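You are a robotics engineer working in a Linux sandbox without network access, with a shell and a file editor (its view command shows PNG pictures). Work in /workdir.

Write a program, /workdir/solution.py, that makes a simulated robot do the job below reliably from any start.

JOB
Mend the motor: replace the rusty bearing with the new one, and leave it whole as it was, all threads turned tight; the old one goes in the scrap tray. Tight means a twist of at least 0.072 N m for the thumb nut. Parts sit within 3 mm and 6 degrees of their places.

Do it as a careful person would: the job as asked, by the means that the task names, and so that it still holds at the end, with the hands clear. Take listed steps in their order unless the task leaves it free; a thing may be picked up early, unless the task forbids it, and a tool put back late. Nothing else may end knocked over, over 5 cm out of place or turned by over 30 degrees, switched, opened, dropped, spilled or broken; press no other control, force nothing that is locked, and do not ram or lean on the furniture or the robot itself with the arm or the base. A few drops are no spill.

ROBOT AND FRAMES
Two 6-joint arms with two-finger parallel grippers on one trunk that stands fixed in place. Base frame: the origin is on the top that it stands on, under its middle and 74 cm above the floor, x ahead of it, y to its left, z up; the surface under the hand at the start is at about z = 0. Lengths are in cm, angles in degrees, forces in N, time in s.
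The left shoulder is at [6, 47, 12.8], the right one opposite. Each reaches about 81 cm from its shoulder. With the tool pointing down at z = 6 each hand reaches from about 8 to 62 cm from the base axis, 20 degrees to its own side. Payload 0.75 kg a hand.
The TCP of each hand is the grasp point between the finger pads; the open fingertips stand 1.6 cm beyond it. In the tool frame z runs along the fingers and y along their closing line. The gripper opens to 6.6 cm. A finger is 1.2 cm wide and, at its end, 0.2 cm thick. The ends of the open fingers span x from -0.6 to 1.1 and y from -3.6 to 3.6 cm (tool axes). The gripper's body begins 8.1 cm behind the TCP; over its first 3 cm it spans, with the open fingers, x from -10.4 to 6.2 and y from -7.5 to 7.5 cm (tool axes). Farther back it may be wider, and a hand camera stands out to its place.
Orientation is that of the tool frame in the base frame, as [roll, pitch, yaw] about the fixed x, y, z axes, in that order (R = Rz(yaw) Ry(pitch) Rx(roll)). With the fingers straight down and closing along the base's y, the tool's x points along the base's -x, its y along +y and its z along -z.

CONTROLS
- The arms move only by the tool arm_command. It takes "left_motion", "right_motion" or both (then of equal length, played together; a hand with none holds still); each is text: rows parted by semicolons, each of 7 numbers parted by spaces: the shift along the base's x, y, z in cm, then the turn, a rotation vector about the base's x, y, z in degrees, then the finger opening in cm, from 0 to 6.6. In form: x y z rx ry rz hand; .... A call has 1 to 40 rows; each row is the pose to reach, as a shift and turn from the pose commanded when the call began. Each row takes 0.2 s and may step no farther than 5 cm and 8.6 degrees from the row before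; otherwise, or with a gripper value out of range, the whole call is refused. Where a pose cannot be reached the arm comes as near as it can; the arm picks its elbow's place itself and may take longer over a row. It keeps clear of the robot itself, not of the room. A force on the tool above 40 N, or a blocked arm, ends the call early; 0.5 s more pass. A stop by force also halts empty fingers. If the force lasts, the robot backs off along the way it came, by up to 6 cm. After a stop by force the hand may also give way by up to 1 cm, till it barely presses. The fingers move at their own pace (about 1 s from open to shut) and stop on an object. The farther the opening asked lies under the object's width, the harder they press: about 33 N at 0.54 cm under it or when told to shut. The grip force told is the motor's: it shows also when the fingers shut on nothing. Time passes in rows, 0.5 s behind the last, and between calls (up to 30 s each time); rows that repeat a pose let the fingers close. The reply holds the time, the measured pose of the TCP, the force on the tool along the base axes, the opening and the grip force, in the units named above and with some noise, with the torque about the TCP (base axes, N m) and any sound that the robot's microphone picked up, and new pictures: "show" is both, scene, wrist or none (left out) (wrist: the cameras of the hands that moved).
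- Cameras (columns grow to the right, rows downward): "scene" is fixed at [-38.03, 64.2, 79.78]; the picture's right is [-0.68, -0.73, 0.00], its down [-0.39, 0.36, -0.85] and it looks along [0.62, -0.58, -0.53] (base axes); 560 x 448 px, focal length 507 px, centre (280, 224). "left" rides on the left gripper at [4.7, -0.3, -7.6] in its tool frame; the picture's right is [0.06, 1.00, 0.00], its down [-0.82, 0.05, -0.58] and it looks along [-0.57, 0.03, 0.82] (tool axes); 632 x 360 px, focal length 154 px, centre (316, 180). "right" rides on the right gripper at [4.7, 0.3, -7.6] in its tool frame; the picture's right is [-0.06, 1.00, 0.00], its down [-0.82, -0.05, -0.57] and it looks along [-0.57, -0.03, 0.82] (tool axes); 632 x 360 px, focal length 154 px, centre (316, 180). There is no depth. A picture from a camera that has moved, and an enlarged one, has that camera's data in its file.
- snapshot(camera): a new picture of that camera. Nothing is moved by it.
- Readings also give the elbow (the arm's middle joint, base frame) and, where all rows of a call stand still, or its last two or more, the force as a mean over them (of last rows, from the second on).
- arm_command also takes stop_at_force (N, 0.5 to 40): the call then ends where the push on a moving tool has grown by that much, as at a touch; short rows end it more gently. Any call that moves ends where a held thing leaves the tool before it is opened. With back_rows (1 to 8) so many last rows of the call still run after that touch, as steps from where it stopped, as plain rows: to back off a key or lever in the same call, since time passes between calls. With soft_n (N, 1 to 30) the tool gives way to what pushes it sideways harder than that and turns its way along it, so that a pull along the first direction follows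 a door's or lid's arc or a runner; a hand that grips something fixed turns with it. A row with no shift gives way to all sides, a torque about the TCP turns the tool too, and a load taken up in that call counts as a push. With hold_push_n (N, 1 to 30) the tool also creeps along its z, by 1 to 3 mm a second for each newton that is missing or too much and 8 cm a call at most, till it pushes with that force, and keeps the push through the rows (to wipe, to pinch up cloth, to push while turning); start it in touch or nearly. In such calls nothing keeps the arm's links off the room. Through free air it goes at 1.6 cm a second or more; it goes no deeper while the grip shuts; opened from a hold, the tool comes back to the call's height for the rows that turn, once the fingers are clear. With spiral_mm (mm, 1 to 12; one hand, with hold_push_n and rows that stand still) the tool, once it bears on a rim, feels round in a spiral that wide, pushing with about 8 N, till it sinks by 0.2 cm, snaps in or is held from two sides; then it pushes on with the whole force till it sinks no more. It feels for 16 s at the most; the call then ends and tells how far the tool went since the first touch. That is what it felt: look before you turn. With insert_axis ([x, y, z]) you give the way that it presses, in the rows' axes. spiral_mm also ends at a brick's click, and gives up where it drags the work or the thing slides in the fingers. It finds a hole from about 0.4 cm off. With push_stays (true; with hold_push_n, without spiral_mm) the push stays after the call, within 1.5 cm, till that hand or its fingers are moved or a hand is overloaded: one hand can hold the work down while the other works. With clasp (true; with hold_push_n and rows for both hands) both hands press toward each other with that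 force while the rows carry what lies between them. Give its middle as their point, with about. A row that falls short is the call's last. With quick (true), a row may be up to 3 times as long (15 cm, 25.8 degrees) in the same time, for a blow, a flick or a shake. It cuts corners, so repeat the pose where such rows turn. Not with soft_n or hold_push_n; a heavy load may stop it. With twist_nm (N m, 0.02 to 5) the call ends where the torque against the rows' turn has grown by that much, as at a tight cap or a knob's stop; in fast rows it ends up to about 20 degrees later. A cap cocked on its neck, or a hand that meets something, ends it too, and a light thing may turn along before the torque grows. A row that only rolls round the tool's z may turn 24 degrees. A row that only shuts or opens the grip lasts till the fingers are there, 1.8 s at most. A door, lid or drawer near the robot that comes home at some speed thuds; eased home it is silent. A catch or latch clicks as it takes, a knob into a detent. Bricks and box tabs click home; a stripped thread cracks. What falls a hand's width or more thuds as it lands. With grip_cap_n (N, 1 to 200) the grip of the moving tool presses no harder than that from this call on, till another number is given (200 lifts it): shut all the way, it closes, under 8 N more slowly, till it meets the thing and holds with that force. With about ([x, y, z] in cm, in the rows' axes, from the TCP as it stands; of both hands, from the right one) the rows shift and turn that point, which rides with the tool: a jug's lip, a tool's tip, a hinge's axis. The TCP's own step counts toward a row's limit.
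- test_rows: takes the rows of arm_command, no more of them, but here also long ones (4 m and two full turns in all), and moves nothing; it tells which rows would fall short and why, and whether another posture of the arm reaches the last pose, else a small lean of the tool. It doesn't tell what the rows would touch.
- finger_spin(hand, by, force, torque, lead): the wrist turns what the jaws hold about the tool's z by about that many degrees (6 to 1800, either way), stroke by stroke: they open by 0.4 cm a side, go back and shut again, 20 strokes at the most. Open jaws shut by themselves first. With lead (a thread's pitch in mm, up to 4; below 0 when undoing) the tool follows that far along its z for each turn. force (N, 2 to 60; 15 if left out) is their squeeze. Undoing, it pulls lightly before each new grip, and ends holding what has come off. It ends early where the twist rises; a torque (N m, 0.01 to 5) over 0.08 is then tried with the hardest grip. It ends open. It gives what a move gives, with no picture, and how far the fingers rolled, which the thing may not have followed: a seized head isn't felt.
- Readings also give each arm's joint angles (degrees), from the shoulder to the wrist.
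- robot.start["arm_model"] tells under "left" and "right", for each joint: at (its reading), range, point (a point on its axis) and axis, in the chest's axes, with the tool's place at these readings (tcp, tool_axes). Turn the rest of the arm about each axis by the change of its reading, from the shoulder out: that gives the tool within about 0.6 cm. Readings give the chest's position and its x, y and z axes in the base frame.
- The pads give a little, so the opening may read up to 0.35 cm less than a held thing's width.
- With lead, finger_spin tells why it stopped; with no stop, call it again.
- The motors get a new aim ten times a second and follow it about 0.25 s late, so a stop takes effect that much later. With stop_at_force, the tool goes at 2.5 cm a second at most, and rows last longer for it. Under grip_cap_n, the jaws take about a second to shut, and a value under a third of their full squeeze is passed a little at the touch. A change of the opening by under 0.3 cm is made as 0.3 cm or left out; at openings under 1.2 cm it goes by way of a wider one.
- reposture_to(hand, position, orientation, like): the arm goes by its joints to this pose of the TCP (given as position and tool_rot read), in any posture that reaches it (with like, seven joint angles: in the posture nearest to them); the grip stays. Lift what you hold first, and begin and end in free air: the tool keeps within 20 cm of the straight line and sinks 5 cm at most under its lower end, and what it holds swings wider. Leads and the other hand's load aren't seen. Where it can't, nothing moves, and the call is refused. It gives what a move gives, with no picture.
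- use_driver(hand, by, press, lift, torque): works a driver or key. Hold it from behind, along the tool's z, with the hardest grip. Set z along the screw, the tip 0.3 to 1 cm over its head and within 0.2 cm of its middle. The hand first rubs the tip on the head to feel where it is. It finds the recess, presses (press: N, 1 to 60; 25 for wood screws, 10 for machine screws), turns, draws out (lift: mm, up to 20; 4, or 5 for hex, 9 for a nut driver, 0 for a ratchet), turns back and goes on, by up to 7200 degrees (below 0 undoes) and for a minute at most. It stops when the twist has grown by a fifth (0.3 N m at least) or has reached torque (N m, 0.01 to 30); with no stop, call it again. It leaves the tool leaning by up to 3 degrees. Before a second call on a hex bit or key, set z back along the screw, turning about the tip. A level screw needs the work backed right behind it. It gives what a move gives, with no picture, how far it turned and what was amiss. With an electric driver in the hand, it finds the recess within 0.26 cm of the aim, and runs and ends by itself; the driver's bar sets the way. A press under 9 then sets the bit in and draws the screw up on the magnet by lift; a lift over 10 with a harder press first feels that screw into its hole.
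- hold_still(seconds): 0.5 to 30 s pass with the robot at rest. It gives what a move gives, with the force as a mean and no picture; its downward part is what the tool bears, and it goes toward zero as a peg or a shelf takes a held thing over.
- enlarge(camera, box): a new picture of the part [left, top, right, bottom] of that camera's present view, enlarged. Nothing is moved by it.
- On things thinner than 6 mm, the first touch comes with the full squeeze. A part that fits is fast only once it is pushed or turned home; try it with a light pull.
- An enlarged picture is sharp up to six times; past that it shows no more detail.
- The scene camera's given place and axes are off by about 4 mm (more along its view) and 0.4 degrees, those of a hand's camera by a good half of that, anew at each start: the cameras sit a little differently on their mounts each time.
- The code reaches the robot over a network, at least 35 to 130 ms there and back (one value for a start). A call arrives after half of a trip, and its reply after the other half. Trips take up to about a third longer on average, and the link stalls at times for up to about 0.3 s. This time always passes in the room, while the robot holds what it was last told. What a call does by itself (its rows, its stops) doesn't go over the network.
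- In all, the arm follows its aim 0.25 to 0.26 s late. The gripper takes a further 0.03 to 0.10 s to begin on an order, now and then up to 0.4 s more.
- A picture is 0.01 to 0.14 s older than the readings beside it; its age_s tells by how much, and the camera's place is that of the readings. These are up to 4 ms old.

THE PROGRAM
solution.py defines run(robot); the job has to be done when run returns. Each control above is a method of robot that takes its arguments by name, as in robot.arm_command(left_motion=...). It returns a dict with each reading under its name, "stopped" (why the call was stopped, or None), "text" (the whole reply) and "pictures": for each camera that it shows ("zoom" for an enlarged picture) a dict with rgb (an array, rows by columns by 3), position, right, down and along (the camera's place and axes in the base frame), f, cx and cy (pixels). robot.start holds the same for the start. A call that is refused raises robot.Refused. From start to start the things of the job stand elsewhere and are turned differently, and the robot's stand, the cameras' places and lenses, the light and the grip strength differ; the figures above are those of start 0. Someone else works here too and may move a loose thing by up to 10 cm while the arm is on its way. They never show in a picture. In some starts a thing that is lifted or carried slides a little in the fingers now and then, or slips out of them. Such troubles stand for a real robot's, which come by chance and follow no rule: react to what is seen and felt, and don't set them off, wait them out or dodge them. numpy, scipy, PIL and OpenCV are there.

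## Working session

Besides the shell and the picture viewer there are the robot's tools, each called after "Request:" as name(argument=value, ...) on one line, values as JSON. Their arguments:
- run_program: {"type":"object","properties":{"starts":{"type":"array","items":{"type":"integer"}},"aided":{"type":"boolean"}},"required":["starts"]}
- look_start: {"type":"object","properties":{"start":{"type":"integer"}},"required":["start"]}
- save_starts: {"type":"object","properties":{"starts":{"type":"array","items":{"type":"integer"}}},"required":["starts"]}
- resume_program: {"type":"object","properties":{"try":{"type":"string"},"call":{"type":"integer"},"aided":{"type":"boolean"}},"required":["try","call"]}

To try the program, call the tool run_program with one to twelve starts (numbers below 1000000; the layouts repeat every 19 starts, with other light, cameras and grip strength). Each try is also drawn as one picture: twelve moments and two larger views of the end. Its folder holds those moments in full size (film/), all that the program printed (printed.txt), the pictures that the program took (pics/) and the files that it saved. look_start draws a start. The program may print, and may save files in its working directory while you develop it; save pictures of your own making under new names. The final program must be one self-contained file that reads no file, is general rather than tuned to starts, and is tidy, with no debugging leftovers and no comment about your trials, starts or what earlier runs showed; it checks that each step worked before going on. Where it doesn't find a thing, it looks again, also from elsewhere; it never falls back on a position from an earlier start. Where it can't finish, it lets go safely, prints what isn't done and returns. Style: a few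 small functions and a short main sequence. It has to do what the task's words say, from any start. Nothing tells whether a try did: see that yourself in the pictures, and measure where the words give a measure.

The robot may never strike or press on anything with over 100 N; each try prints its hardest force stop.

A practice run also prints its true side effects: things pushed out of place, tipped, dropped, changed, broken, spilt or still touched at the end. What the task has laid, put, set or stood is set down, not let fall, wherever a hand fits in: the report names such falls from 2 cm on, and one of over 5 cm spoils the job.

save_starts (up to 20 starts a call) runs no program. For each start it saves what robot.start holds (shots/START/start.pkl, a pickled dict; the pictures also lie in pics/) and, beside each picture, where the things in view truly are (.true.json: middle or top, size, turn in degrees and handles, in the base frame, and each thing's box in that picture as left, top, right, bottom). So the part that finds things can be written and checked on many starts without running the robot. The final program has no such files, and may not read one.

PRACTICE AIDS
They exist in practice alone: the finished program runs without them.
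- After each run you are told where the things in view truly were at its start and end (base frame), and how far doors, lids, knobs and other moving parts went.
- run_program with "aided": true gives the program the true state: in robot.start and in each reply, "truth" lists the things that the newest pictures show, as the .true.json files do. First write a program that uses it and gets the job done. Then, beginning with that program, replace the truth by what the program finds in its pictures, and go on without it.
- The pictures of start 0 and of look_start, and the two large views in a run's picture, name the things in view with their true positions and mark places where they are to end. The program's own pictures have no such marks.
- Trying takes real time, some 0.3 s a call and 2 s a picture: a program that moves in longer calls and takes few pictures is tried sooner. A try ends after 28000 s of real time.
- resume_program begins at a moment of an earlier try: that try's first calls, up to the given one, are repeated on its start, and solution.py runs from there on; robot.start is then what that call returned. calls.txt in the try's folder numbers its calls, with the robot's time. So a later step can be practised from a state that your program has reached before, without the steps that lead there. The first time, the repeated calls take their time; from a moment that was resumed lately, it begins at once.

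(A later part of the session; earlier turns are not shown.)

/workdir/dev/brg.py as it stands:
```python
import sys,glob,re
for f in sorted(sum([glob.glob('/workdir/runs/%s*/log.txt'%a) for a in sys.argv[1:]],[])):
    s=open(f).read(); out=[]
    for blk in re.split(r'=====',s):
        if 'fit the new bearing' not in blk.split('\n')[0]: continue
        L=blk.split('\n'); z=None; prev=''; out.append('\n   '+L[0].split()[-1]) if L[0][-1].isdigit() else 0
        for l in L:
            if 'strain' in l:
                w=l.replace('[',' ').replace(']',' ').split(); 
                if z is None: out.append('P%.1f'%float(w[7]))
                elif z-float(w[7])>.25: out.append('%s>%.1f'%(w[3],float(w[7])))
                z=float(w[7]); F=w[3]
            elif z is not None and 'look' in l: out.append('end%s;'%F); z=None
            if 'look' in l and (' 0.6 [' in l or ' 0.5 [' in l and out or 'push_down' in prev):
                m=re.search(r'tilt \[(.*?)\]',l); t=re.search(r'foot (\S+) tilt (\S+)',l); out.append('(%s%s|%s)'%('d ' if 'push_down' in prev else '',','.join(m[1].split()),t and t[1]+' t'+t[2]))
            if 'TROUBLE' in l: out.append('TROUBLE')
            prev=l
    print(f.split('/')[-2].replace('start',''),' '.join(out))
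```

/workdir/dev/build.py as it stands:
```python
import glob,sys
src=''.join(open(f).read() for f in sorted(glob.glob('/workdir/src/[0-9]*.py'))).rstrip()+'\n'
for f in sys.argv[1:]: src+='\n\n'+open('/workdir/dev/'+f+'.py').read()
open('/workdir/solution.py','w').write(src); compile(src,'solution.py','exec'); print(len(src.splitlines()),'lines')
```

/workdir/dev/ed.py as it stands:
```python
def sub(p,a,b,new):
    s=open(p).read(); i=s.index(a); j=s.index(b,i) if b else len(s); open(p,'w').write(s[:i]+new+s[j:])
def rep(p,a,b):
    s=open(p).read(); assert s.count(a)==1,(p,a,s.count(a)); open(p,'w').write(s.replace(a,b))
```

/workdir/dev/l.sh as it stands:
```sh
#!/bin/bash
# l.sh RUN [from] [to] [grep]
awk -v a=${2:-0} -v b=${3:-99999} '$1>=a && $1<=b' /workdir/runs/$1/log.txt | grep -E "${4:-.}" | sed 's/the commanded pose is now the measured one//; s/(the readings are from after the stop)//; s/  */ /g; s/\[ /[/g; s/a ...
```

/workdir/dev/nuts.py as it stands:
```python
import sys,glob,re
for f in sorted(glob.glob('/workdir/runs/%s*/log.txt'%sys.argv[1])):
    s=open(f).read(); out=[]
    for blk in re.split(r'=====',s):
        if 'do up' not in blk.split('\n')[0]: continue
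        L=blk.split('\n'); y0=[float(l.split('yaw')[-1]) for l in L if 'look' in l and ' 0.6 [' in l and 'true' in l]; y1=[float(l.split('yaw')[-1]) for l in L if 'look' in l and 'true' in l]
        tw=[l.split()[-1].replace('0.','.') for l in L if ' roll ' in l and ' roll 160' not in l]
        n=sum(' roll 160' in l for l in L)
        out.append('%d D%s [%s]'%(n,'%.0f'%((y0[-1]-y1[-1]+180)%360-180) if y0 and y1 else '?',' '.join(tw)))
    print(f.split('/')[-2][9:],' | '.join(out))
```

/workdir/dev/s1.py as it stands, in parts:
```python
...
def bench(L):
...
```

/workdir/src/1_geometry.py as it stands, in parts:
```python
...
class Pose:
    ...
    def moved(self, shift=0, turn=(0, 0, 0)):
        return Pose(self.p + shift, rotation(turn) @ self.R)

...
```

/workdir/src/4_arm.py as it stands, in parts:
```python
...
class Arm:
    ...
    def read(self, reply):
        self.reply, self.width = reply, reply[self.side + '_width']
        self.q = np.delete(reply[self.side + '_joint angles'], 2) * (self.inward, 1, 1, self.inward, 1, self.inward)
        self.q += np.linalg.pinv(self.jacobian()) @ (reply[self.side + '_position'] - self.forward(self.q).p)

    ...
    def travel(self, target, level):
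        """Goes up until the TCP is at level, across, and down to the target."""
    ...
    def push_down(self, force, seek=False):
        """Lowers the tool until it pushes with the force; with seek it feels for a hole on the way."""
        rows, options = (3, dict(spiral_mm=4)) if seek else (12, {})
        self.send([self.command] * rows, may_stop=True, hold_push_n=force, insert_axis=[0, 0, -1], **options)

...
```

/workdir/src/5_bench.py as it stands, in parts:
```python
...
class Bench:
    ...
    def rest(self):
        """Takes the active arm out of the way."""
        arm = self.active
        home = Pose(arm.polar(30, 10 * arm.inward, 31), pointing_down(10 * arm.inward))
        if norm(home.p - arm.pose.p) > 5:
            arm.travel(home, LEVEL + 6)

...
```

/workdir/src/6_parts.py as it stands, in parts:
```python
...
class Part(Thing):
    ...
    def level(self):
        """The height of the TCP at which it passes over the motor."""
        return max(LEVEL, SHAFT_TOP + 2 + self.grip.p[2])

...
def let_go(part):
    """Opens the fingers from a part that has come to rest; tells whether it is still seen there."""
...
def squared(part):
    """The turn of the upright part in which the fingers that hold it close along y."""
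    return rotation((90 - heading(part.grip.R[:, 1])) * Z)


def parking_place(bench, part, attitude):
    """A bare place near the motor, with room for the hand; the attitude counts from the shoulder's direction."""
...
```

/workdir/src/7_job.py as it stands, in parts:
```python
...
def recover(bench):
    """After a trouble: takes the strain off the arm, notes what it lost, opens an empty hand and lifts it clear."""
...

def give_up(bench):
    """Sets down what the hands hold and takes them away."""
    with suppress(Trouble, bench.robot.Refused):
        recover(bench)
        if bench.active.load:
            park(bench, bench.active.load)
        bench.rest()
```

Request:
run_program(starts=[97,98,100,101,103,104,105,106,107,109,111,114], aided=true)

```text
start 97: the program ran to its end; ended at 1273 s after 1015 calls; force stops 0; side effects: none; picture: runs/055_start97/film.png
truly, at the start (base frame, cm): new bearing middle [4.1, -19.2, 0.8], turned 98.0 degrees; fan wheel middle [25.0, 4.0, 14.8], turned -90.0 degrees; fan cowl middle [25.0, 4.0, 14.3], turned -90.0 degrees; scrap tray top [31.2, -19.5, 0.4], turned 88.0 degrees; scrap tray middle [31.2, -19.5, 1.4], turned 88.0 degrees; leaflet middle [50.7, 0.4, 13.3], turned -96.0 degrees
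truly, at the end (base frame, cm): fan wheel middle [25.0, 4.0, 14.8], turned -89.0 degrees; thumb nut middle [22.3, 8.7, 12.5], turned -80.0 degrees; fan cowl middle [25.0, 4.0, 14.3], turned -92.0 degrees; rusty bearing middle [31.4, -19.2, 1.2], turned -90.0 degrees; scrap tray top [31.2, -19.5, 0.4], turned 88.0 degrees; scrap tray middle [31.2, -19.5, 1.4], turned 88.0 degrees
finished take the hands away 1015 1272.7
[]

start 98: the program ran to its end; ended at 1361 s after 1070 calls; force stops 1, the hardest at 40 N; side effects: none; picture: runs/055_start98/film.png
truly, at the start (base frame, cm): new bearing middle [24.8, -10.1, 0.8], turned -172.0 degrees; fan wheel middle [30.0, 4.0, 14.8], turned -90.0 degrees; thumb nut middle [27.3, 8.7, 12.5], turned -90.0 degrees; thumb nut middle [27.3, -0.7, 12.5], turned -90.0 degrees; fan cowl middle [30.0, 4.0, 14.3], turned -90.0 degrees; scrap tray top [36.6, -18.0, 0.4], turned 171.0 degrees; scrap tray middle [36.6, -18.0, 1.4], turned 171.0 degrees; leaflet middle [56.2, 11.5, 13.3], turned -92.0 degrees
truly, at the end (base frame, cm): fan wheel middle [30.0, 4.0, 14.8], turned -90.0 degrees; thumb nut middle [35.4, 4.0, 12.5], turned -76.0 degrees; thumb nut middle [27.3, 8.7, 12.5], turned -93.0 degrees; thumb nut middle [27.3, -0.7, 12.5], turned -84.0 degrees; fan cowl middle [30.0, 4.0, 14.3], turned -91.0 degrees; rusty bearing middle [36.7, -18.0, 1.2], turned -82.0 degrees; scrap tray top [36.6, -18.0, 0.4], turned 171.0 degrees; scrap tray middle [36.6, -18.0, 1.4], turned 171.0 degrees; leaflet middle [56.2, 11.5, 13.3], turned -92.0 degrees
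finished take the hands away 1070 1360.8
['477 row 1 (right hand): the held thing left the ', '494 row 1 (right hand): the held thing left the ']

start 100: the program ran to its end; ended at 1491 s after 1147 calls; force stops 1, the hardest at 40 N; side effects: none; picture: runs/055_start100/film.png
truly, at the start (base frame, cm): new bearing middle [20.4, -3.3, 0.8], turned 157.0 degrees; fan wheel middle [35.0, 4.0, 14.8], turned -90.0 degrees; fan cowl middle [35.0, 4.0, 14.3], turned -90.0 degrees; scrap tray top [28.6, -24.4, 0.4], turned -117.0 degrees; scrap tray middle [28.6, -24.4, 1.4], turned -117.0 degrees; leaflet middle [60.8, 12.3, 13.3], turned -94.0 degrees
truly, at the end (base frame, cm): new bearing middle [35.0, 4.0, 12.2], turned 158.0 degrees; fan wheel middle [35.0, 4.0, 14.8], turned -90.0 degrees; thumb nut middle [40.4, 4.0, 12.5], turned -89.0 degrees; thumb nut middle [32.3, 8.7, 12.5], turned -87.0 degrees; thumb nut middle [32.3, -0.7, 12.5], turned -102.0 degrees; fan cowl middle [35.0, 4.0, 14.3], turned -89.0 degrees; rusty bearing middle [29.3, -24.3, 1.2], turned -89.0 degrees; scrap tray top [29.1, -24.7, 0.4], turned -117.0 degrees; scrap tray middle [29.1, -24.7, 1.4], turned -117.0 degrees; leaflet middle [60.8, 12.3, 13.3], turned -94.0 degrees
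finished take the hands away 1147 1490.6
[]

start 101: the program ran to its end; ended at 1424 s after 1125 calls; force stops 0; side effects: none; picture: runs/055_start101/film.png
truly, at the start (base frame, cm): new bearing middle [44.2, -11.0, 0.8], turned -172.0 degrees; fan wheel middle [35.0, -1.0, 14.8], turned -90.0 degrees; fan cowl middle [35.0, -1.0, 14.3], turned -90.0 degrees; scrap tray top [33.0, -25.4, 0.4], turned 60.0 degrees; scrap tray middle [33.0, -25.4, 1.4], turned 60.0 degrees; leaflet middle [61.5, 0.2, 13.3], turned -89.0 degrees
truly, at the end (base frame, cm): new bearing middle [35.0, -1.0, 12.2], turned 138.0 degrees; fan wheel middle [35.0, -1.0, 14.8], turned -91.0 degrees; thumb nut middle [40.4, -1.0, 12.5], turned -175.0 degrees; thumb nut middle [32.3, -5.7, 12.5], turned -77.0 degrees; fan cowl middle [35.0, -1.0, 14.3], turned -90.0 degrees; rusty bearing middle [33.4, -25.3, 1.2], turned -90.0 degrees; scrap tray top [33.0, -25.4, 0.4], turned 60.0 degrees; scrap tray middle [33.0, -25.4, 1.4], turned 60.0 degrees
finished take the hands away 1125 1423.8
[]

start 103: the program ran to its end; ended at 1423 s after 1115 calls; force stops 0; side effects: none; picture: runs/055_start103/film.png
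truly, at the start (base frame, cm): new bearing middle [26.4, -14.2, 0.8], turned 32.0 degrees; fan wheel middle [30.0, 4.0, 14.8], turned -90.0 degrees; fan cowl middle [30.0, 4.0, 14.3], turned -90.0 degrees; scrap tray top [33.1, -34.3, 0.4], turned -74.0 degrees; scrap tray middle [33.1, -34.3, 1.4], turned -74.0 degrees; leaflet middle [54.9, -1.4, 13.3], turned -92.0 degrees
truly, at the end (base frame, cm): fan wheel middle [30.0, 4.0, 14.8], turned -87.0 degrees; thumb nut middle [27.3, 8.7, 12.5], turned -75.0 degrees; thumb nut middle [27.3, -0.7, 12.5], turned -90.0 degrees; fan collar middle [30.0, 4.0, 16.5], turned -89.0 degrees; fan cowl middle [30.0, 4.0, 14.3], turned -34.0 degrees; rusty bearing middle [33.2, -33.8, 1.2], turned -84.0 degrees; scrap tray top [33.2, -34.3, 0.4], turned -74.0 degrees; scrap tray middle [33.2, -34.3, 1.4], turned -74.0 degrees
finished take the hands away 1115 1423.0
['110 row 6 (left hand): the held thing left the t', '505 row 1 (right hand): the held thing left the ']

start 104: the program ran to its end; ended at 1356 s after 1048 calls; force stops 1, the hardest at 40 N; side effects: none; picture: runs/055_start104/film.png
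truly, at the start (base frame, cm): new bearing middle [38.1, -12.7, 0.8], turned 127.0 degrees; fan wheel middle [30.0, 4.0, 14.8], turned -90.0 degrees; thumb nut middle [27.3, -0.7, 12.5], turned -90.0 degrees; fan cowl middle [30.0, 4.0, 14.3], turned -90.0 degrees; scrap tray top [35.7, -26.6, 0.4], turned -107.0 degrees; leaflet middle [50.9, 13.8, 13.3], turned -87.0 degrees; scrap tray middle [35.7, -26.6, 1.4], turned -107.0 degrees
truly, at the end (base frame, cm): new bearing middle [30.0, 4.0, 12.2], turned 129.0 degrees; fan wheel middle [30.0, 4.0, 14.8], turned -90.0 degrees; thumb nut middle [35.4, 4.0, 12.5], turned -67.0 degrees; thumb nut middle [27.3, 8.7, 12.5], turned -85.0 degrees; fan cowl middle [30.0, 4.0, 14.3], turned -91.0 degrees; rusty bearing middle [35.4, -26.5, 1.2], turned -90.0 degrees; scrap tray top [35.7, -26.6, 0.4], turned -107.0 degrees; scrap tray middle [35.7, -26.6, 1.4], turned -107.0 degrees; leaflet middle [50.9, 13.8, 13.3], turned -87.0 degrees
finished take the hands away 1048 1355.9
[]

start 105: the program ran to its end; ended at 1389 s after 1107 calls; force stops 0; side effects: none; picture: runs/055_start105/film.png
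truly, at the start (base frame, cm): new bearing middle [26.0, -15.6, 0.8], turned 176.0 degrees; fan wheel middle [30.0, -1.0, 14.8], turned -90.0 degrees; fan cowl middle [30.0, -1.0, 14.3], turned -90.0 degrees; scrap tray top [15.6, -12.7, 0.4], turned -96.0 degrees; scrap tray middle [15.6, -12.7, 1.4], turned -96.0 degrees; leaflet middle [54.4, 4.2, 13.3], turned -84.0 degrees
truly, at the end (base frame, cm): fan wheel middle [30.0, -1.0, 14.8], turned -89.0 degrees; thumb nut middle [27.3, -5.7, 12.5], turned -84.0 degrees; fan cowl middle [30.0, -1.0, 14.3], turned -54.0 degrees; rusty bearing middle [16.1, -12.8, 1.2], turned -89.0 degrees; scrap tray top [16.0, -13.1, 0.4], turned -94.0 degrees
finished take the hands away 1107 1388.6
['1042 row 6 (left hand): the held thing left the t']

start 106: the program ran to its end; ended at 1229 s after 989 calls; force stops 0; side effects: none; picture: runs/055_start106/film.png
truly, at the start (base frame, cm): new bearing middle [23.8, -13.4, 0.8], turned -116.0 degrees; fan wheel middle [25.0, 4.0, 14.8], turned -90.0 degrees; thumb nut middle [22.3, 8.7, 12.5], turned -90.0 degrees; thumb nut middle [22.3, -0.7, 12.5], turned -90.0 degrees; fan cowl middle [25.0, 4.0, 14.3], turned -90.0 degrees; leaflet middle [48.5, 3.0, 13.3], turned -84.0 degrees; scrap tray middle [-0.2, -16.7, 1.4], turned 13.0 degrees
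truly, at the end (base frame, cm): fan wheel middle [25.0, 4.0, 14.8], turned -90.0 degrees; thumb nut middle [22.3, 8.7, 12.5], turned -77.0 degrees; fan cowl middle [25.0, 4.0, 14.3], turned -90.0 degrees; rusty bearing middle [0.0, -16.6, 1.2], turned -90.0 degrees; scrap tray top [-0.2, -16.7, 0.4], turned 13.0 degrees
finished take the hands away 989 1228.8
[]

start 107: the program ran to its end; ended at 1485 s after 1121 calls; force stops 1, the hardest at 40 N; side effects: none; picture: runs/055_start107/film.png
truly, at the start (base frame, cm): new bearing middle [39.6, -17.8, 0.8], turned 56.0 degrees; fan wheel middle [35.0, -1.0, 14.8], turned -90.0 degrees; fan cowl middle [35.0, -1.0, 14.3], turned -90.0 degrees; scrap tray top [15.9, -10.9, 0.4], turned 104.0 degrees; scrap tray middle [15.9, -10.9, 1.4], turned 104.0 degrees; leaflet middle [58.5, 3.2, 13.3], turned -88.0 degrees
truly, at the end (base frame, cm): fan wheel middle [35.0, -1.0, 14.8], turned -90.0 degrees; thumb nut middle [40.4, -1.0, 12.5], turned -27.0 degrees; thumb nut middle [32.3, -5.7, 12.5], turned -76.0 degrees; fan cowl middle [35.0, -1.0, 14.3], turned -89.0 degrees; rusty bearing middle [16.2, -10.7, 1.2], turned -90.0 degrees; scrap tray top [15.9, -10.9, 0.4], turned 104.0 degrees
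finished take the hands away 1121 1485.3
['985 the fan wheel did not slide on']

start 109: the program ran to its end; ended at 1348 s after 1090 calls; force stops 0; side effects: none; picture: runs/055_start109/film.png
truly, at the start (base frame, cm): new bearing middle [31.7, -12.0, 0.8], turned 36.0 degrees; fan wheel middle [30.0, 4.0, 14.8], turned -90.0 degrees; thumb nut middle [35.4, 4.0, 12.5], turned -90.0 degrees; thumb nut middle [27.3, -0.7, 12.5], turned -90.0 degrees; fan cowl middle [30.0, 4.0, 14.3], turned -90.0 degrees; scrap tray top [21.3, -20.6, 0.4], turned -82.0 degrees; scrap tray middle [21.3, -20.6, 1.4], turned -82.0 degrees; leaflet middle [53.8, 7.3, 13.3], turned -89.0 degrees
truly, at the end (base frame, cm): end shield middle [30.7, 4.0, 12.1], turned -90.0 degrees; fan wheel middle [30.0, 4.0, 14.8], turned -90.0 degrees; thumb nut middle [35.4, 4.0, 12.5], turned -60.0 degrees; thumb nut middle [27.3, 8.7, 12.5], turned -73.0 degrees; thumb nut middle [27.3, -0.7, 12.5], turned -84.0 degrees; fan cowl middle [30.0, 4.0, 14.3], turned -89.0 degrees; rusty bearing middle [21.5, -20.0, 1.2], turned -89.0 degrees; scrap tray top [21.4, -20.6, 0.4], turned -82.0 degrees; scrap tray middle [21.4, -20.6, 1.4], turned -82.0 degrees
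finished take the hands away 1090 1348.4
['909 the fingers slipped off the third thumb nut']

start 111: the program ran to its end; ended at 1364 s after 1076 calls; force stops 0; side effects: none; picture: runs/055_start111/film.png
truly, at the start (base frame, cm): new bearing middle [36.1, -9.1, 0.8], turned -20.0 degrees; fan wheel middle [30.0, 4.0, 14.8], turned -90.0 degrees; thumb nut middle [27.3, -0.7, 12.5], turned -90.0 degrees; fan cowl middle [30.0, 4.0, 14.3], turned -90.0 degrees; scrap tray top [15.0, -10.0, 0.4], turned 16.0 degrees; scrap tray middle [15.0, -10.0, 1.4], turned 16.0 degrees; leaflet middle [52.2, 6.7, 13.3], turned -92.0 degrees
truly, at the end (base frame, cm): end shield middle [30.7, 4.0, 12.1], turned -90.0 degrees; fan wheel middle [30.0, 4.0, 14.8], turned -89.0 degrees; thumb nut middle [35.4, 4.0, 12.5], turned -77.0 degrees; thumb nut middle [27.3, 8.7, 12.5], turned -63.0 degrees; thumb nut middle [27.3, -0.7, 12.5], turned -79.0 degrees; fan collar middle [30.0, 4.0, 16.5], turned -89.0 degrees; fan cowl middle [30.0, 4.0, 14.3], turned -90.0 degrees; rusty bearing middle [15.0, -10.0, 1.2], turned -90.0 degrees; scrap tray top [15.0, -9.9, 0.4], turned 16.0 degrees; leaflet middle [52.2, 6.7, 13.3], turned -92.0 degrees
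finished take the hands away 1076 1364.3
['721 row 6 (left hand): the held thing left the t']

start 114: the program ran to its end; ended at 1316 s after 1059 calls; force stops 0; side effects: none; picture: runs/055_start114/film.png
truly, at the start (base frame, cm): new bearing middle [9.5, -6.6, 0.8], turned -85.0 degrees; fan wheel middle [25.0, -1.0, 14.8], turned -90.0 degrees; fan cowl middle [25.0, -1.0, 14.3], turned -90.0 degrees; scrap tray top [22.8, -25.6, 0.4], turned 146.0 degrees; scrap tray middle [22.8, -25.6, 1.4], turned 146.0 degrees; leaflet middle [49.1, -6.4, 13.3], turned -87.0 degrees
truly, at the end (base frame, cm): fan wheel middle [25.0, -1.0, 14.8], turned -90.0 degrees; thumb nut middle [22.3, 3.7, 12.5], turned -75.0 degrees; thumb nut middle [22.3, -5.7, 12.5], turned -88.0 degrees; fan cowl middle [25.0, -1.0, 14.3], turned -90.0 degrees; rusty bearing middle [22.8, -25.7, 1.2], turned -90.0 degrees; scrap tray top [22.9, -25.5, 0.4], turned 146.0 degrees; scrap tray middle [22.9, -25.5, 1.4], turned 146.0 degrees
finished take the hands away 1059 1316.0
[]
```

```bash
cd /workdir; python3 dev/nuts.py 055 | sed -E 's/\[[^]]*\]//g'; python3 dev/brg.py 055 | cut -c1-160; dev/l.sh 055_start109 895 935 | cut -c1-150; dev/l.sh 055_start107 950 1000 | cut -c1-160; dev/l.sh 055_start105 1030 1075 | cut -c1-160 | head -12
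```

```text
100 7 D28  | 7 D18  | 7 D44 
101 8 D-176  | 7 D25  | 7 D24 
103 7 D17  | 7 D25  | 7 D39 
104 7 D15  | 7 D22  | 7 D18 
105 7 D21  | 7 D23  | 7 D27 
106 7 D13  | 7 D24  | 7 D26 
107 7 D38  | 7 D22  | 7 D21 
109 7 D12  | 7 D23  | 8 D28 
111 7 D12  | 7 D16  | 7 D24 
114 7 D19  | 7 D19  | 7 D22 
97 7 D15  | 7 D26  | 7 D21 
98 7 D9  | 7 D21  | 7 D18 
055_100 (d -0.9,0.8|13.6 t1) (-0.8,0.6|13.5 t1) P16.8 -16>16.1 -19>15.6 -19>15.3 end-28; (-0.3,0.7|11.4 t0)
055_101 (d -1.1,-0.9|13.3 t1) (-0.9,-0.6|13.3 t1) P16.5 -7>16.1 -13>15.1 end-22; (-0.5,-0.4|11.4 t0)
055_103 (d -0.2,-0.5|13.5 t0) (-0.1,-0.3|13.5 t0) P16.8 -10>16.0 -13>15.5 -13>15.1 end-22; (-0.3,-0.5|11.4 t0)
055_104 (d -0.6,-1.6|13.5 t1) (-0.6,-1.4|13.5 t1) P16.9 -22>15.8 -22>15.2 end-25; (-0.2,-0.4|11.4 t0)
055_105 (d -0.7,-1.5|13.3 t1) (-0.7,-1.6|13.3 t1) P16.7 -10>16.2 -13>15.8 -16>15.3 -16>15.0 end-22; (0.6,0.5|11.4 t2)
055_106 (d -0.5,-1.7|13.2 t1) (-0.4,-1.7|13.2 t1) P16.6 -7>16.3 -13>15.6 -13>15.1 end-22; (0.3,-0.4|11.4 t0)
055_107 (d -1.,-1.|13.4 t1) (-0.8,-0.9|13.5 t1) P16.8 -25>15.2 -25>14.9 end-25; (-0.5,-0.6|11.4 t0)
055_109 (d 0.3,0.4|13.1 t1) (0.5,0.7|13.1 t1) P16.7 -19>15.1 end-22; (-0.3,-0.6|11.4 t0)
055_111 (d -0.4,-1.|13.5 t1) (-0.4,-0.9|13.5 t0) P17.0 -13>16.2 -16>15.9 -19>15.2 -19>14.9 end-22; (-0.1,-0.8|11.4 t0)
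055_114 (d 0.,-0.6|13.5 t0) (0.1,-0.4|13.5 t0) P16.7 -13>15.7 -16>14.9 end-22; (-0.,-0.5|11.4 t0)
055_97 (d -1.3,-1.|13.5 t1) (-1.,-0.8|13.5 t1) P16.9 -4>16.6 -16>15.9 -19>15.2 end-22; (-0.5,-0.5|11.4 t0)
055_98 (d -0.8,-1.7|13.5 t1) (-1.3,-2.|13.4 t2) P16.7 -10>16.1 -13>15.7 -13>15.2 end-22; (0.,-0.6|11.4 t0)
 899 1150.9 roll 160 159 [27.65 -0.72 13.93] F [1.4 0.7 0.4] w1.52 Tz 0.0 0.00
 907 1162.8 STOP  row 14 (right hand): the torque grew by the amount asked; 
 909 1164.6 roll 160 134 [26.88 0.48 14.09] F [-1.4 -0.9 3.3] w0.00 Tz 0.01 0.01
 909 1164.6 TROUBLE the fingers slipped off the third
 914 1172.5 look third r 2 [27.62 -0.75 11.67] tilt [-0.6 -1.1] yaw 0.0 0.79/1.00 rel [-0.03 0.08 6.92] w3.00 true [27.3, -0.7] foot 11.6 tilt 0 yaw -
 916 1173.9 look third r 0.5 [27.63 -0.7 11.73] tilt [-0.9 -1.9] yaw 0.0 0.83/1.00 rel [0.01 -0.22 2.7 ] w3.00 true [27.3, -0.7] foot 11.6 tilt 0 yaw 
 920 1179.0 STOP  row 3 (right hand): the torque grew by the amount asked; 
 922 1180.8 roll 160 -145 [27.93 -0.63 14.04] F [-0.5 0.3 4.8] w1.50 Tz -0.02 -0.02
 929 1187.8 roll -15 -16 [27.65 -0.68 14.2 ] F [-2. -8.7 -0.7] w1.52 Tz 0.29 0.29
 930 1188.5 roll -10 -11 [27.65 -0.64 14.2 ] F [3.8 5.1 3.6] w1.53 Tz 0.26 0.26
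 931 1189.3 roll -5 -6 [27.68 -0.64 14.19] F [6.6 10.3 7.9] w1.53 Tz 0.2 0.20
 932 1190.1 roll 0 -1 [27.69 -0.64 14.17] F [6.5 9.1 6.3] w1.53 Tz 0.13 0.13
 933 1190.8 roll 5 4 [27.68 -0.65 14.16] F [-2.3 -6.9 0.1] w1.53 Tz 0.1 0.10
 934 1191.6 roll 10 9 [27.67 -0.69 14.16] F [-1. -3.2 0.6] w1.52 Tz 0.16 0.16
 935 1192.4 roll 15 14 [27.68 -0.68 14.16] F [3. 3.7 2.9] w1.52 Tz 0.23 0.23
 956 1302.2 push_down [34.78 -0.49 19.4 ] F [-3.4 7.6 3.6] w2.06
 959 1307.2 push_down [34.77 -0.53 18.81] F [-2.2 1.3 7.2] w2.06
 960 1307.2 look* fan wheel l 0.4 [34.64 -0.39 16.62] tilt [5.6 -6.9] yaw 1.0 0.78/1.00 rel [0.81 -0. 2.04] w2.06 true [35.1, -1.1] foot 15.3 tilt 9 yaw -91.0
 968 1319.1 push_down [34.75 -0.51 19.4 ] F [-2.4 2.6 5.2] w2.06
 971 1324.1 push_down [34.84 -0.63 19.39] F [0.4 1.6 8.8] w2.06
 972 1324.1 look fan wheel l 0.4 [34.94 -0.79 17.22] tilt [0. 0.4] yaw 1.3 0.83/0.88 rel [0.85 0.01 2. ] w2.06 true [35.2, -1.3] foot 17.0 tilt 0 yaw -90.0
 979 1337.5 STOP  row 3 (left hand): it sank and bears again, or is held from two sides; 
 979 1337.5 SPIRAL ['the left tool went since the first touch: [0.05, -0.09, -0.94]']
 981 1339.4 push_down [34.57 -0.21 18.29] F [-0.8 1.7 4.1] w2.06
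 984 1344.4 push_down [34.58 -0.23 18.03] F [-1.4 3.1 2.5] w2.06
 985 1344.4 look fan wheel l 0.4 [34.72 -0.48 15.87] tilt [-1.3 3.2] yaw 1.1 0.80/0.98 rel [0.81 0.01 2.01] w2.06 true [35.0, -1.0] foot 15.3 tilt 3 yaw -90.0
 985 1344.4 TROUBLE the fan wheel did not slide on
 988 1346.8 look fan wheel l 0.4 [34.57 -0.4 19.63] tilt [-0.6 2.6] yaw 0.9 0.80/0.88 rel [0.81 0. 2.01] w2.06 true [34.9, -0.9] foot 19.1 tilt 3 yaw -90.0
 990 1347.9 look fan wheel l 0.4 [34.83 -0.29 18.82] tilt [-0.1 1.1] yaw 1.5 0.81/0.96 rel [0.81 0. 2.01] w2.06 true [35.1, -0.8] foot 18.5 tilt 1 yaw -90.0
1000 1359.0 push_down [34.69 -0.41 19.16] F [-2.7 3.7 8.3] w2.06
1032 1316.0 look fan cowl l 2 [28.65 22.04 -0.12] tilt [-0.2 -0.1] yaw 15.6 0.90/1.00 rel [4.51 -0.25 13.29] w4.34 true [29.6, 21.7] foot 0.0 tilt 0 yaw -75.0
1034 1317.4 look fan cowl l 0.5 [28.71 22.03 -0.08] tilt [-0.3 -0. ] yaw 15.6 0.85/1.00 rel [4.14 0.06 10.38] w4.34 true [29.6, 21.7] foot 0.0 tilt 0 yaw -75.0
1037 1320.4 grasp [28.62 22.02 10.56] F [-0.4 0.3 2.5] w2.88
1039 1321.4 look fan cowl l 0.4 [28.16 22.6 1.1 ] tilt [1.2 -1.6] yaw 15.5 0.85/1.00 rel [4.05 0.07 9.83] w2.88 true [29.2, 22.1] foot 0.8 tilt 2 yaw -75.0
1040 1323.9 STOP  row 6 (left hand): the held thing left the tool; 
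1040 1323.9 HEARD thud
1042 1325.8 TROUBLE stopped in row 6 (left hand): the held thing left the tool; 
1046 1330.4 look fan cowl l 2 [26.52 21.3 -0.12] tilt [-0.2 -0.1] yaw -14.1 0.93/1.00 rel [2.8 -0.76 14.03] w4.31 true [27.5, 21.0] foot 0.0 tilt 0 yaw -71.0
1048 1331.9 look fan cowl l 2 [26.55 21.29 -0.13] tilt [-0.2 -0.1] yaw -14.1 0.91/1.00 rel [4.73 0.29 12.93] w4.31 true [27.5, 21.0] foot 0.0 tilt 0 yaw -71.0
1050 1333.2 look fan cowl l 0.5 [26.57 21.29 -0.08] tilt [-0.3 -0. ] yaw -14.1 0.83/1.00 rel [4.51 -0.38 10.47] w4.31 true [27.5, 21.0] foot 0.0 tilt 0 yaw -71.
1054 1337.0 grasp [26.62 21.43 10.48] F [-1. -1.4 5. ] w2.88
1056 1338.0 look fan cowl l 0.4 [26.4 21.78 1.04] tilt [0.3 -0.5] yaw -13.7 0.84/0.97 rel [3.85 0.06 9.81] w2.88 true [27.4, 21.4] foot 1.0 tilt 1 yaw -69.0
```

View /workdir/runs/055_start105/film.png

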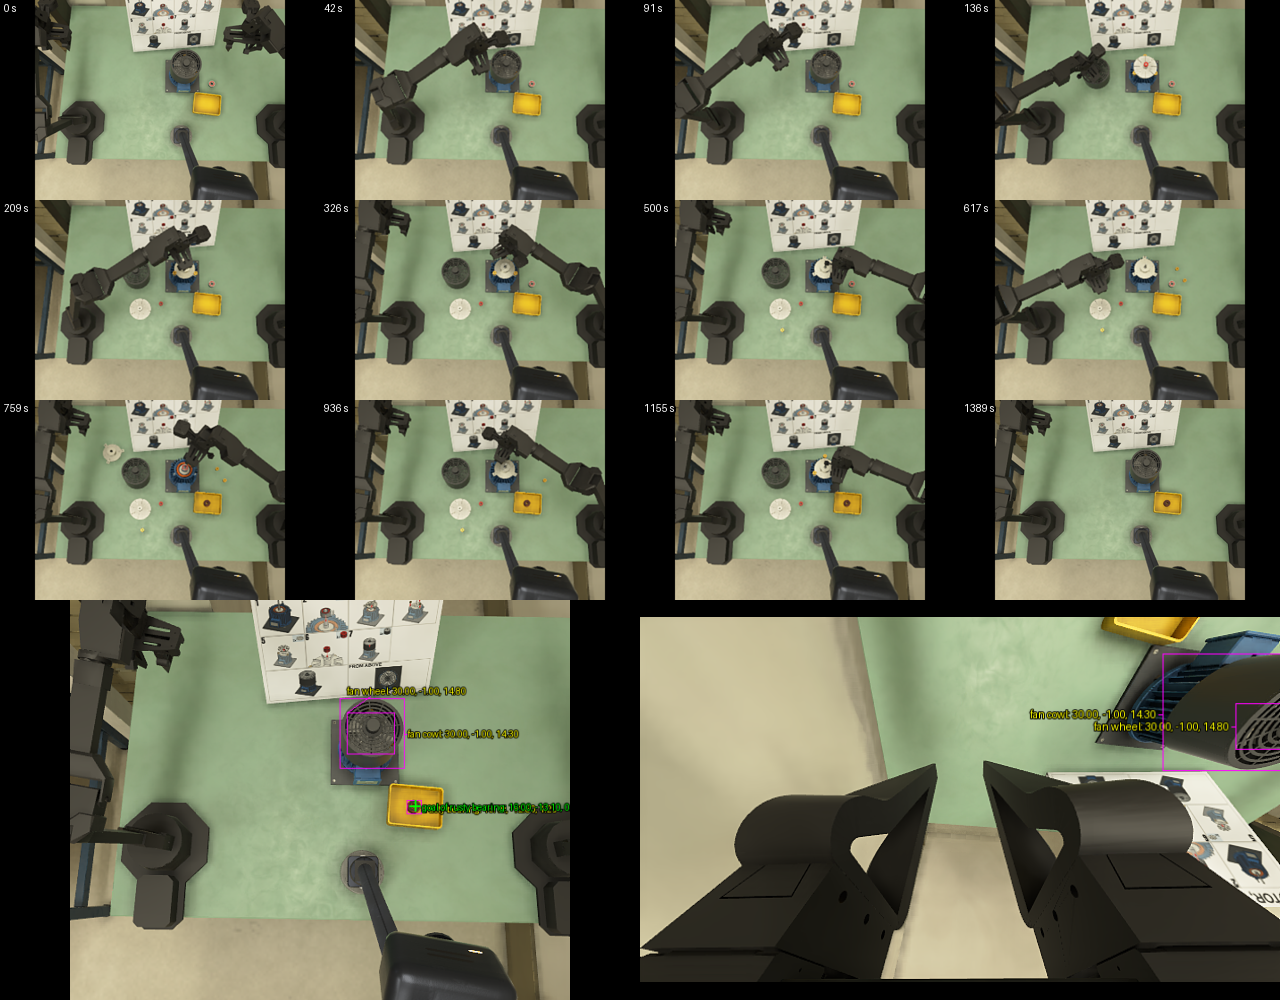

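```bash
cd /workdir; python3 - <<'E'
import glob,re,collections
C=collections.defaultdict(list)
for f in sorted(glob.glob('runs/05[345]*/log.txt')+glob.glob('runs/04[79]*/log.txt')):
    for blk in re.split('=====',open(f).read())[1:]:
        name=blk.split('\n')[0].strip()
        if 'fit' in name or 'do up' in name:
            L=[l for l in blk.split('\n') if 'push_down' in l or 'look' in l or 'MISS' in l]
            n=sum('push_down' in a and 'push_down' not in b for a,b in zip(L,L[1:]))
            C[name].append((n,int(f.split('start')[1].split('/')[0])))
for k,v in C.items(): print(k,sorted(collections.Counter(n for n,_ in v).items()),[(s,'L%d'%(s%19),n) for n,s in v if n>2])
E
dev/l.sh 055_start107 945 957 | cut -c1-170;  dev/l.sh 055_start107 1000 1020 | cut -c1-170; dev/l.sh 055_start107 120 190 fan.wheel | cut -c1-170
```

```text
11 fit the new bearing [(1, 49), (2, 7), (3, 3)] [(31, 'L12', 3), (30, 'L11', 3), (82, 'L6', 3)]
12 fit the end shield [(1, 41), (2, 15), (3, 3)] [(36, 'L17', 3), (30, 'L11', 3), (38, 'L0', 3)]
13 do up the first thumb nut [(1, 53), (2, 6)] []
14 do up the second thumb nut [(1, 44), (2, 13), (3, 2)] [(40, 'L2', 3), (55, 'L17', 3)]
15 do up the third thumb nut [(1, 50), (2, 9)] []
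16 fit the fan wheel [(1, 34), (2, 9), (3, 13), (4, 1), (5, 1), (6, 1)] [(25, 'L6', 3), (26, 'L7', 3), (29, 'L10', 3), (31, 'L12', 3), (20, 'L1', 3), (27, 'L8', 3), (30, 'L11', 3), (37, 'L18', 3), (64, 'L7', 6), (69, 'L12', 3), (73, 'L16', 3), (77, 'L1', 3), (83, 'L7', 3), (93, 'L17', 4), (101, 'L6', 3), (107, 'L12', 5)]
17 fit the collar [(1, 47), (2, 7), (3, 5)] [(23, 'L4', 3), (34, 'L15', 3), (41, 'L3', 3), (77, 'L1', 3), (83, 'L7', 3)]
18 fit the fan cowl [(0, 1), (1, 58)] []
 949 1293.5 look fan wheel l 0.4 [34.79 -0.68 18.75] tilt [0.1 1.4] yaw 1.4 0.80/1.00 rel [0.61 0.02 2.16] w2.06 true [35.2, -1.2] foot 18.4 tilt 1 yaw -90.0
 956 1302.2 push_down [34.78 -0.49 19.4 ] F [-3.4 7.6 3.6] w2.06
1000 1359.0 push_down [34.69 -0.41 19.16] F [-2.7 3.7 8.3] w2.06
1003 1364.0 push_down [34.66 -0.34 18.37] F [-1.7 3.8 4.1] w2.06
1004 1364.0 look fan wheel l 0.4 [34.68 -0.45 16.26] tilt [2.7 -3.2] yaw 1.6 0.77/0.88 rel [0.89 0. 1.94] w2.06 true [35.0, -1.1] foot 15.4 tilt 5 yaw -90.0
1012 1373.7 push_down [34.58 -0.22 17.27] F [-1.1 1.3 1.7] w2.06
1015 1378.7 push_down [34.65 -0.24 15.99] F [0.9 -0.6 7.8] w2.06
1016 1378.7 look fan wheel l 0.4 [34.76 -0.47 13.88] tilt [0.4 0.4] yaw 1.1 0.75/0.88 rel [0.9 0. 1.94] w2.06 true [35.0, -1.0] foot 13.6 tilt 1 yaw -90.0
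1019 1384.1 look fan wheel l 0.6 [34.75 -0.46 13.87] tilt [0.5 0.3] yaw 0.4 0.78/0.96 rel [0.89 0.1 1.96] w3.46 true [35.0, -1.0] foot 13.6 tilt 1 yaw -91.0
1020 1385.4 ===== 17 fit the collar
 144 179.8 ===== 3 take off the fan wheel
 148 184.5 look fan wheel l 2 [34.65 -0.39 13.83] tilt [-0.2 0. ] yaw 1.2 0.90/1.00 rel [1.83 -0.08 5.89] w3.57 true [35.0, -1.0] foot 13.7 tilt 0 yaw -90.0
 150 187.6 look fan wheel l 0.5 [34.67 -0.41 13.89] tilt [0.2 0.6] yaw 1.3 0.81/1.00 rel [0.55 -0.01 2.09] w3.57 true [35.0, -1.0] foot 13.6 tilt 1 yaw -90.0
 155 192.3 look fan wheel l 0.4 [34.56 -0.39 18.24] tilt [0. 0.4] yaw 1.3 0.82/1.00 rel [0.69 0. 2.34] w2.06 true [35.0, -1.0] foot 18.0 tilt 0 yaw -90.0
 155 192.3 park fan wheel [10.5 10. 0. ]
 160 199.8 look fan wheel l 0.4 [10.4 10.01 4.52] tilt [0. 0.4] yaw -23.7 0.86/1.00 rel [0.68 -0. 2.35] w2.06 true [10.9, 10.1] foot 4.4 tilt 1 yaw -115.0
 167 208.1 look fan wheel l 0.6 [10.6 9.92 0.02] tilt [-0.6 -0.1] yaw -24.1 0.85/1.00 rel [0.74 0.13 2.34] w3.46 true [10.9, 10.0] foot 0.0 tilt 0 yaw -116.0
```

```bash
cd /workdir; cat > /tmp/e.py <<'E'
exec(open('dev/ed.py').read())
p='src/7_job.py'
sub(p,'def give_up','','''def give_up(bench):
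    """Sets down what the hand holds, by feel alone, and takes the hand away."""
    with suppress(Exception):
        recover(bench)
        part = bench.active.load
        if part:
            part.arm.travel(parking_place(bench, part, squared(part)).moved(2 * Z) @ part.grip, part.level())
            part.arm.push_down(3)
            let_go(part)
    with suppress(Exception):
        recover(bench)
        bench.rest()


''')
E
python3 /tmp/e.py; cat > dev/x_stop.py <<'E'
import os
_park=park
def park(bench,part):
    if part.name==('fan cowl','collar','fan wheel')[int(os.getcwd()[-1])%3]: raise ValueError('forced test stop')
    _park(bench,part)
E
python3 dev/build.py x_stop
```

```text
1409 lines
```

Request:
run_program(starts=[120,121,122], aided=true)

```text
start 120: the program ran to its end; ended at 153 s after 124 calls; force stops 0; side effects: none; picture: runs/056_start120/film.png
truly, at the start (base frame, cm): new bearing middle [44.2, -11.0, 0.8], turned -172.0 degrees; fan wheel middle [35.0, -1.0, 14.8], turned -90.0 degrees; fan cowl middle [35.0, -1.0, 14.3], turned -90.0 degrees; scrap tray top [33.0, -25.4, 0.4], turned 60.0 degrees; scrap tray middle [33.0, -25.4, 1.4], turned 60.0 degrees; leaflet middle [61.5, 0.2, 13.3], turned -89.0 degrees
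truly, at the end (base frame, cm): new bearing middle [44.2, -11.0, 0.8], turned -172.0 degrees; end shield middle [35.7, -1.0, 12.1], turned -90.0 degrees; fan wheel middle [35.0, -1.0, 14.8], turned -90.0 degrees; thumb nut middle [40.4, -1.0, 12.5], turned -90.0 degrees; thumb nut middle [32.3, 3.7, 12.5], turned -90.0 degrees; thumb nut middle [32.3, -5.7, 12.5], turned -90.0 degrees; fan collar middle [35.0, -1.0, 16.5], turned -90.0 degrees; fan cowl middle [35.0, 22.7, 5.1], turned -71.0 degrees; scrap tray top [33.0, -25.4, 0.4], turned 60.0 degrees; scrap tray middle [33.0, -25.4, 1.4], turned 60.0 degrees
Stopped: forced test stop. Not done: take off the fan cowl; take off the collar; take off the fan wheel; find the thumb nuts; undo the first thumb nut; undo the second thumb nut; undo the third thumb nut; take off the end shield; see how the bearing sits; put the rusty bearing in the scrap tray; fit the new bearing; fit the end shield; do up the first thumb nut; do up the second thumb nut; do up the third thumb nut; fit the fan wheel; fit the collar; fit the fan cowl; take the hands away

start 121: the program ran to its end; ended at 178 s after 153 calls; force stops 0; side effects: none; picture: runs/056_start121/film.png
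truly, at the start (base frame, cm): new bearing middle [22.4, 17.5, 0.8], turned -71.0 degrees; fan wheel middle [20.0, 4.0, 14.8], turned -90.0 degrees; fan cowl middle [20.0, 4.0, 14.3], turned -90.0 degrees; scrap tray top [25.9, -15.0, 0.4], turned 114.0 degrees; leaflet middle [46.6, 7.2, 13.3], turned -90.0 degrees
truly, at the end (base frame, cm): new bearing middle [22.4, 17.5, 0.8], turned -71.0 degrees; fan wheel middle [20.0, 4.0, 14.8], turned -90.0 degrees; thumb nut middle [17.3, 8.7, 12.5], turned -90.0 degrees; thumb nut middle [17.3, -0.7, 12.5], turned -90.0 degrees; fan collar middle [19.6, 24.3, 0.6], turned -74.0 degrees; fan cowl middle [-2.9, 19.5, 5.1], turned -125.0 degrees; scrap tray top [25.9, -15.0, 0.4], turned 114.0 degrees; scrap tray middle [25.9, -15.0, 1.4], turned 114.0 degrees; leaflet middle [46.6, 7.2, 13.3], turned -90.0 degrees
Stopped: forced test stop. Not done: take off the collar; take off the fan wheel; find the thumb nuts; undo the first thumb nut; undo the second thumb nut; undo the third thumb nut; take off the end shield; see how the bearing sits; put the rusty bearing in the scrap tray; fit the new bearing; fit the end shield; do up the first thumb nut; do up the second thumb nut; do up the third thumb nut; fit the fan wheel; fit the collar; fit the fan cowl; take the hands away

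start 122: the program ran to its end; ended at 215 s after 174 calls; force stops 0; side effects: none; picture: runs/056_start122/film.png
truly, at the start (base frame, cm): new bearing middle [26.4, -14.2, 0.8], turned 32.0 degrees; fan wheel middle [30.0, 4.0, 14.8], turned -90.0 degrees; thumb nut middle [27.3, -0.7, 12.5], turned -90.0 degrees; fan cowl middle [30.0, 4.0, 14.3], turned -90.0 degrees; scrap tray top [33.1, -34.3, 0.4], turned -74.0 degrees; scrap tray middle [33.1, -34.3, 1.4], turned -74.0 degrees; leaflet middle [54.9, -1.4, 13.3], turned -92.0 degrees
truly, at the end (base frame, cm): new bearing middle [26.4, -14.2, 0.8], turned 32.0 degrees; end shield middle [30.7, 4.0, 12.1], turned -90.0 degrees; fan wheel middle [5.7, 18.0, 1.1], turned -121.0 degrees; thumb nut middle [35.4, 4.0, 12.5], turned -90.0 degrees; thumb nut middle [27.3, 8.7, 12.5], turned -90.0 degrees; thumb nut middle [27.3, -0.7, 12.5], turned -90.0 degrees; fan collar middle [16.0, 15.1, 0.6], turned -103.0 degrees; fan cowl middle [29.6, 28.0, 5.1], turned -68.0 degrees; scrap tray top [33.1, -34.3, 0.4], turned -74.0 degrees; scrap tray middle [33.1, -34.3, 1.4], turned -74.0 degrees
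Stopped: forced test stop. Not done: take off the fan wheel; find the thumb nuts; undo the first thumb nut; undo the second thumb nut; undo the third thumb nut; take off the end shield; see how the bearing sits; put the rusty bearing in the scrap tray; fit the new bearing; fit the end shield; do up the first thumb nut; do up the second thumb nut; do up the third thumb nut; fit the fan wheel; fit the collar; fit the fan cowl; take the hands away
```

```bash
cd /workdir; python3 dev/build.py; grep -n -i -E "truth|open\(|import os|pickle|print\(|start [0-9]|trial|debug|sleep" solution.py; grep -n -B3 -E "^# -----" solution.py | grep -v -E "^[0-9]+-$|^--" | cut -c1-100; awk 'length>120' solution.py | wc -l; tail -28 solution.py; md5sum solution.py
```

```text
1402 lines
218:        trial = start.moved(turn=turn * Z)
219:        points, _, n = view.edges(shape, trial.moved(grid[likely[0]] if span > 10 else 0), 8)
220:        grain = sample(view.grain, view.project(trial(points) + grid[likely, None]))
223:        best = max(best, (trial.moved(grid[likely[score.argmax()]]), score.max()), key=merit)
649:    def footprint(self, shape, pose):
669:            heights = np.maximum(heights, (pose.p[2] + shape.height) * self.footprint(shape, pose))
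1400:            print(f'Stopped: {trouble}. Not done:', '; '.join(words for words, *_ in STEPS[done:]))
1402:    print('The motor has its new bearing and is whole again.')
20-    """A step did not work."""
23:# ---------------------------------------------------------------- geometry
71-        return Pose([*self.p[:2], self.p[2] if z is None else z], rotation(heading(self.R[:, 0]) 
74:# ---------------------------------------------------------------- vision
261-    return posed(x), fitting.sum() / max(free.sum(), .4 * len(points))
264:# ---------------------------------------------------------------- what things look like
312-    return np.array([(x, side * (width / 2 + y), z) for z, xs, thick in sections for x in xs for
315:# ---------------------------------------------------------------- the arms
549-        return share > .7
552:# ---------------------------------------------------------------- the bench
735-        return len(sights) >= wanted - 1
738:# ---------------------------------------------------------------- finding and holding things
1098-    set_down(nut, parking_place(bench, nut, attitude))
1101:# ---------------------------------------------------------------- the steps of the job
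0
        recover(bench)
        bench.rest()


NUTS = 'first thumb nut', 'second thumb nut', 'third thumb nut'
STEPS = [('find the motor', prepare),
         *[(f'take off the {name}', take_off, name) for name in ('fan cowl', 'collar', 'fan wheel')],
         ('find the thumb nuts', locate_nuts, 'fan wheel'),
         *[(f'undo the {name}', undo, name) for name in NUTS],
         ('take off the end shield', take_off, 'end shield'),
         ('see how the bearing sits', measure_seat, 'rusty bearing', 'new bearing'),
         ('put the rusty bearing in the scrap tray', scrap, 'rusty bearing', 'scrap tray'),
         *[(f'fit the {name}', put_on, name) for name in ('new bearing', 'end shield')],
         *[(f'do up the {name}', do_up, name) for name in NUTS],
         *[(f'fit the {name}', put_on, name) for name in ('fan wheel', 'collar', 'fan cowl')],
         ('take the hands away', Bench.rest)]


def run(robot):
    bench = Bench(robot)
    for done, (_, *step) in enumerate(STEPS):
        try:
            persist(bench, *step)
        except Exception as trouble:    # whatever went wrong, the hands must let go safely
            give_up(bench)
            print(f'Stopped: {trouble}. Not done:', '; '.join(words for words, *_ in STEPS[done:]))
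            return
    print('The motor has its new bearing and is whole again.')
54fb003fde8e5df46e013814f96bdf0d  solution.py
```

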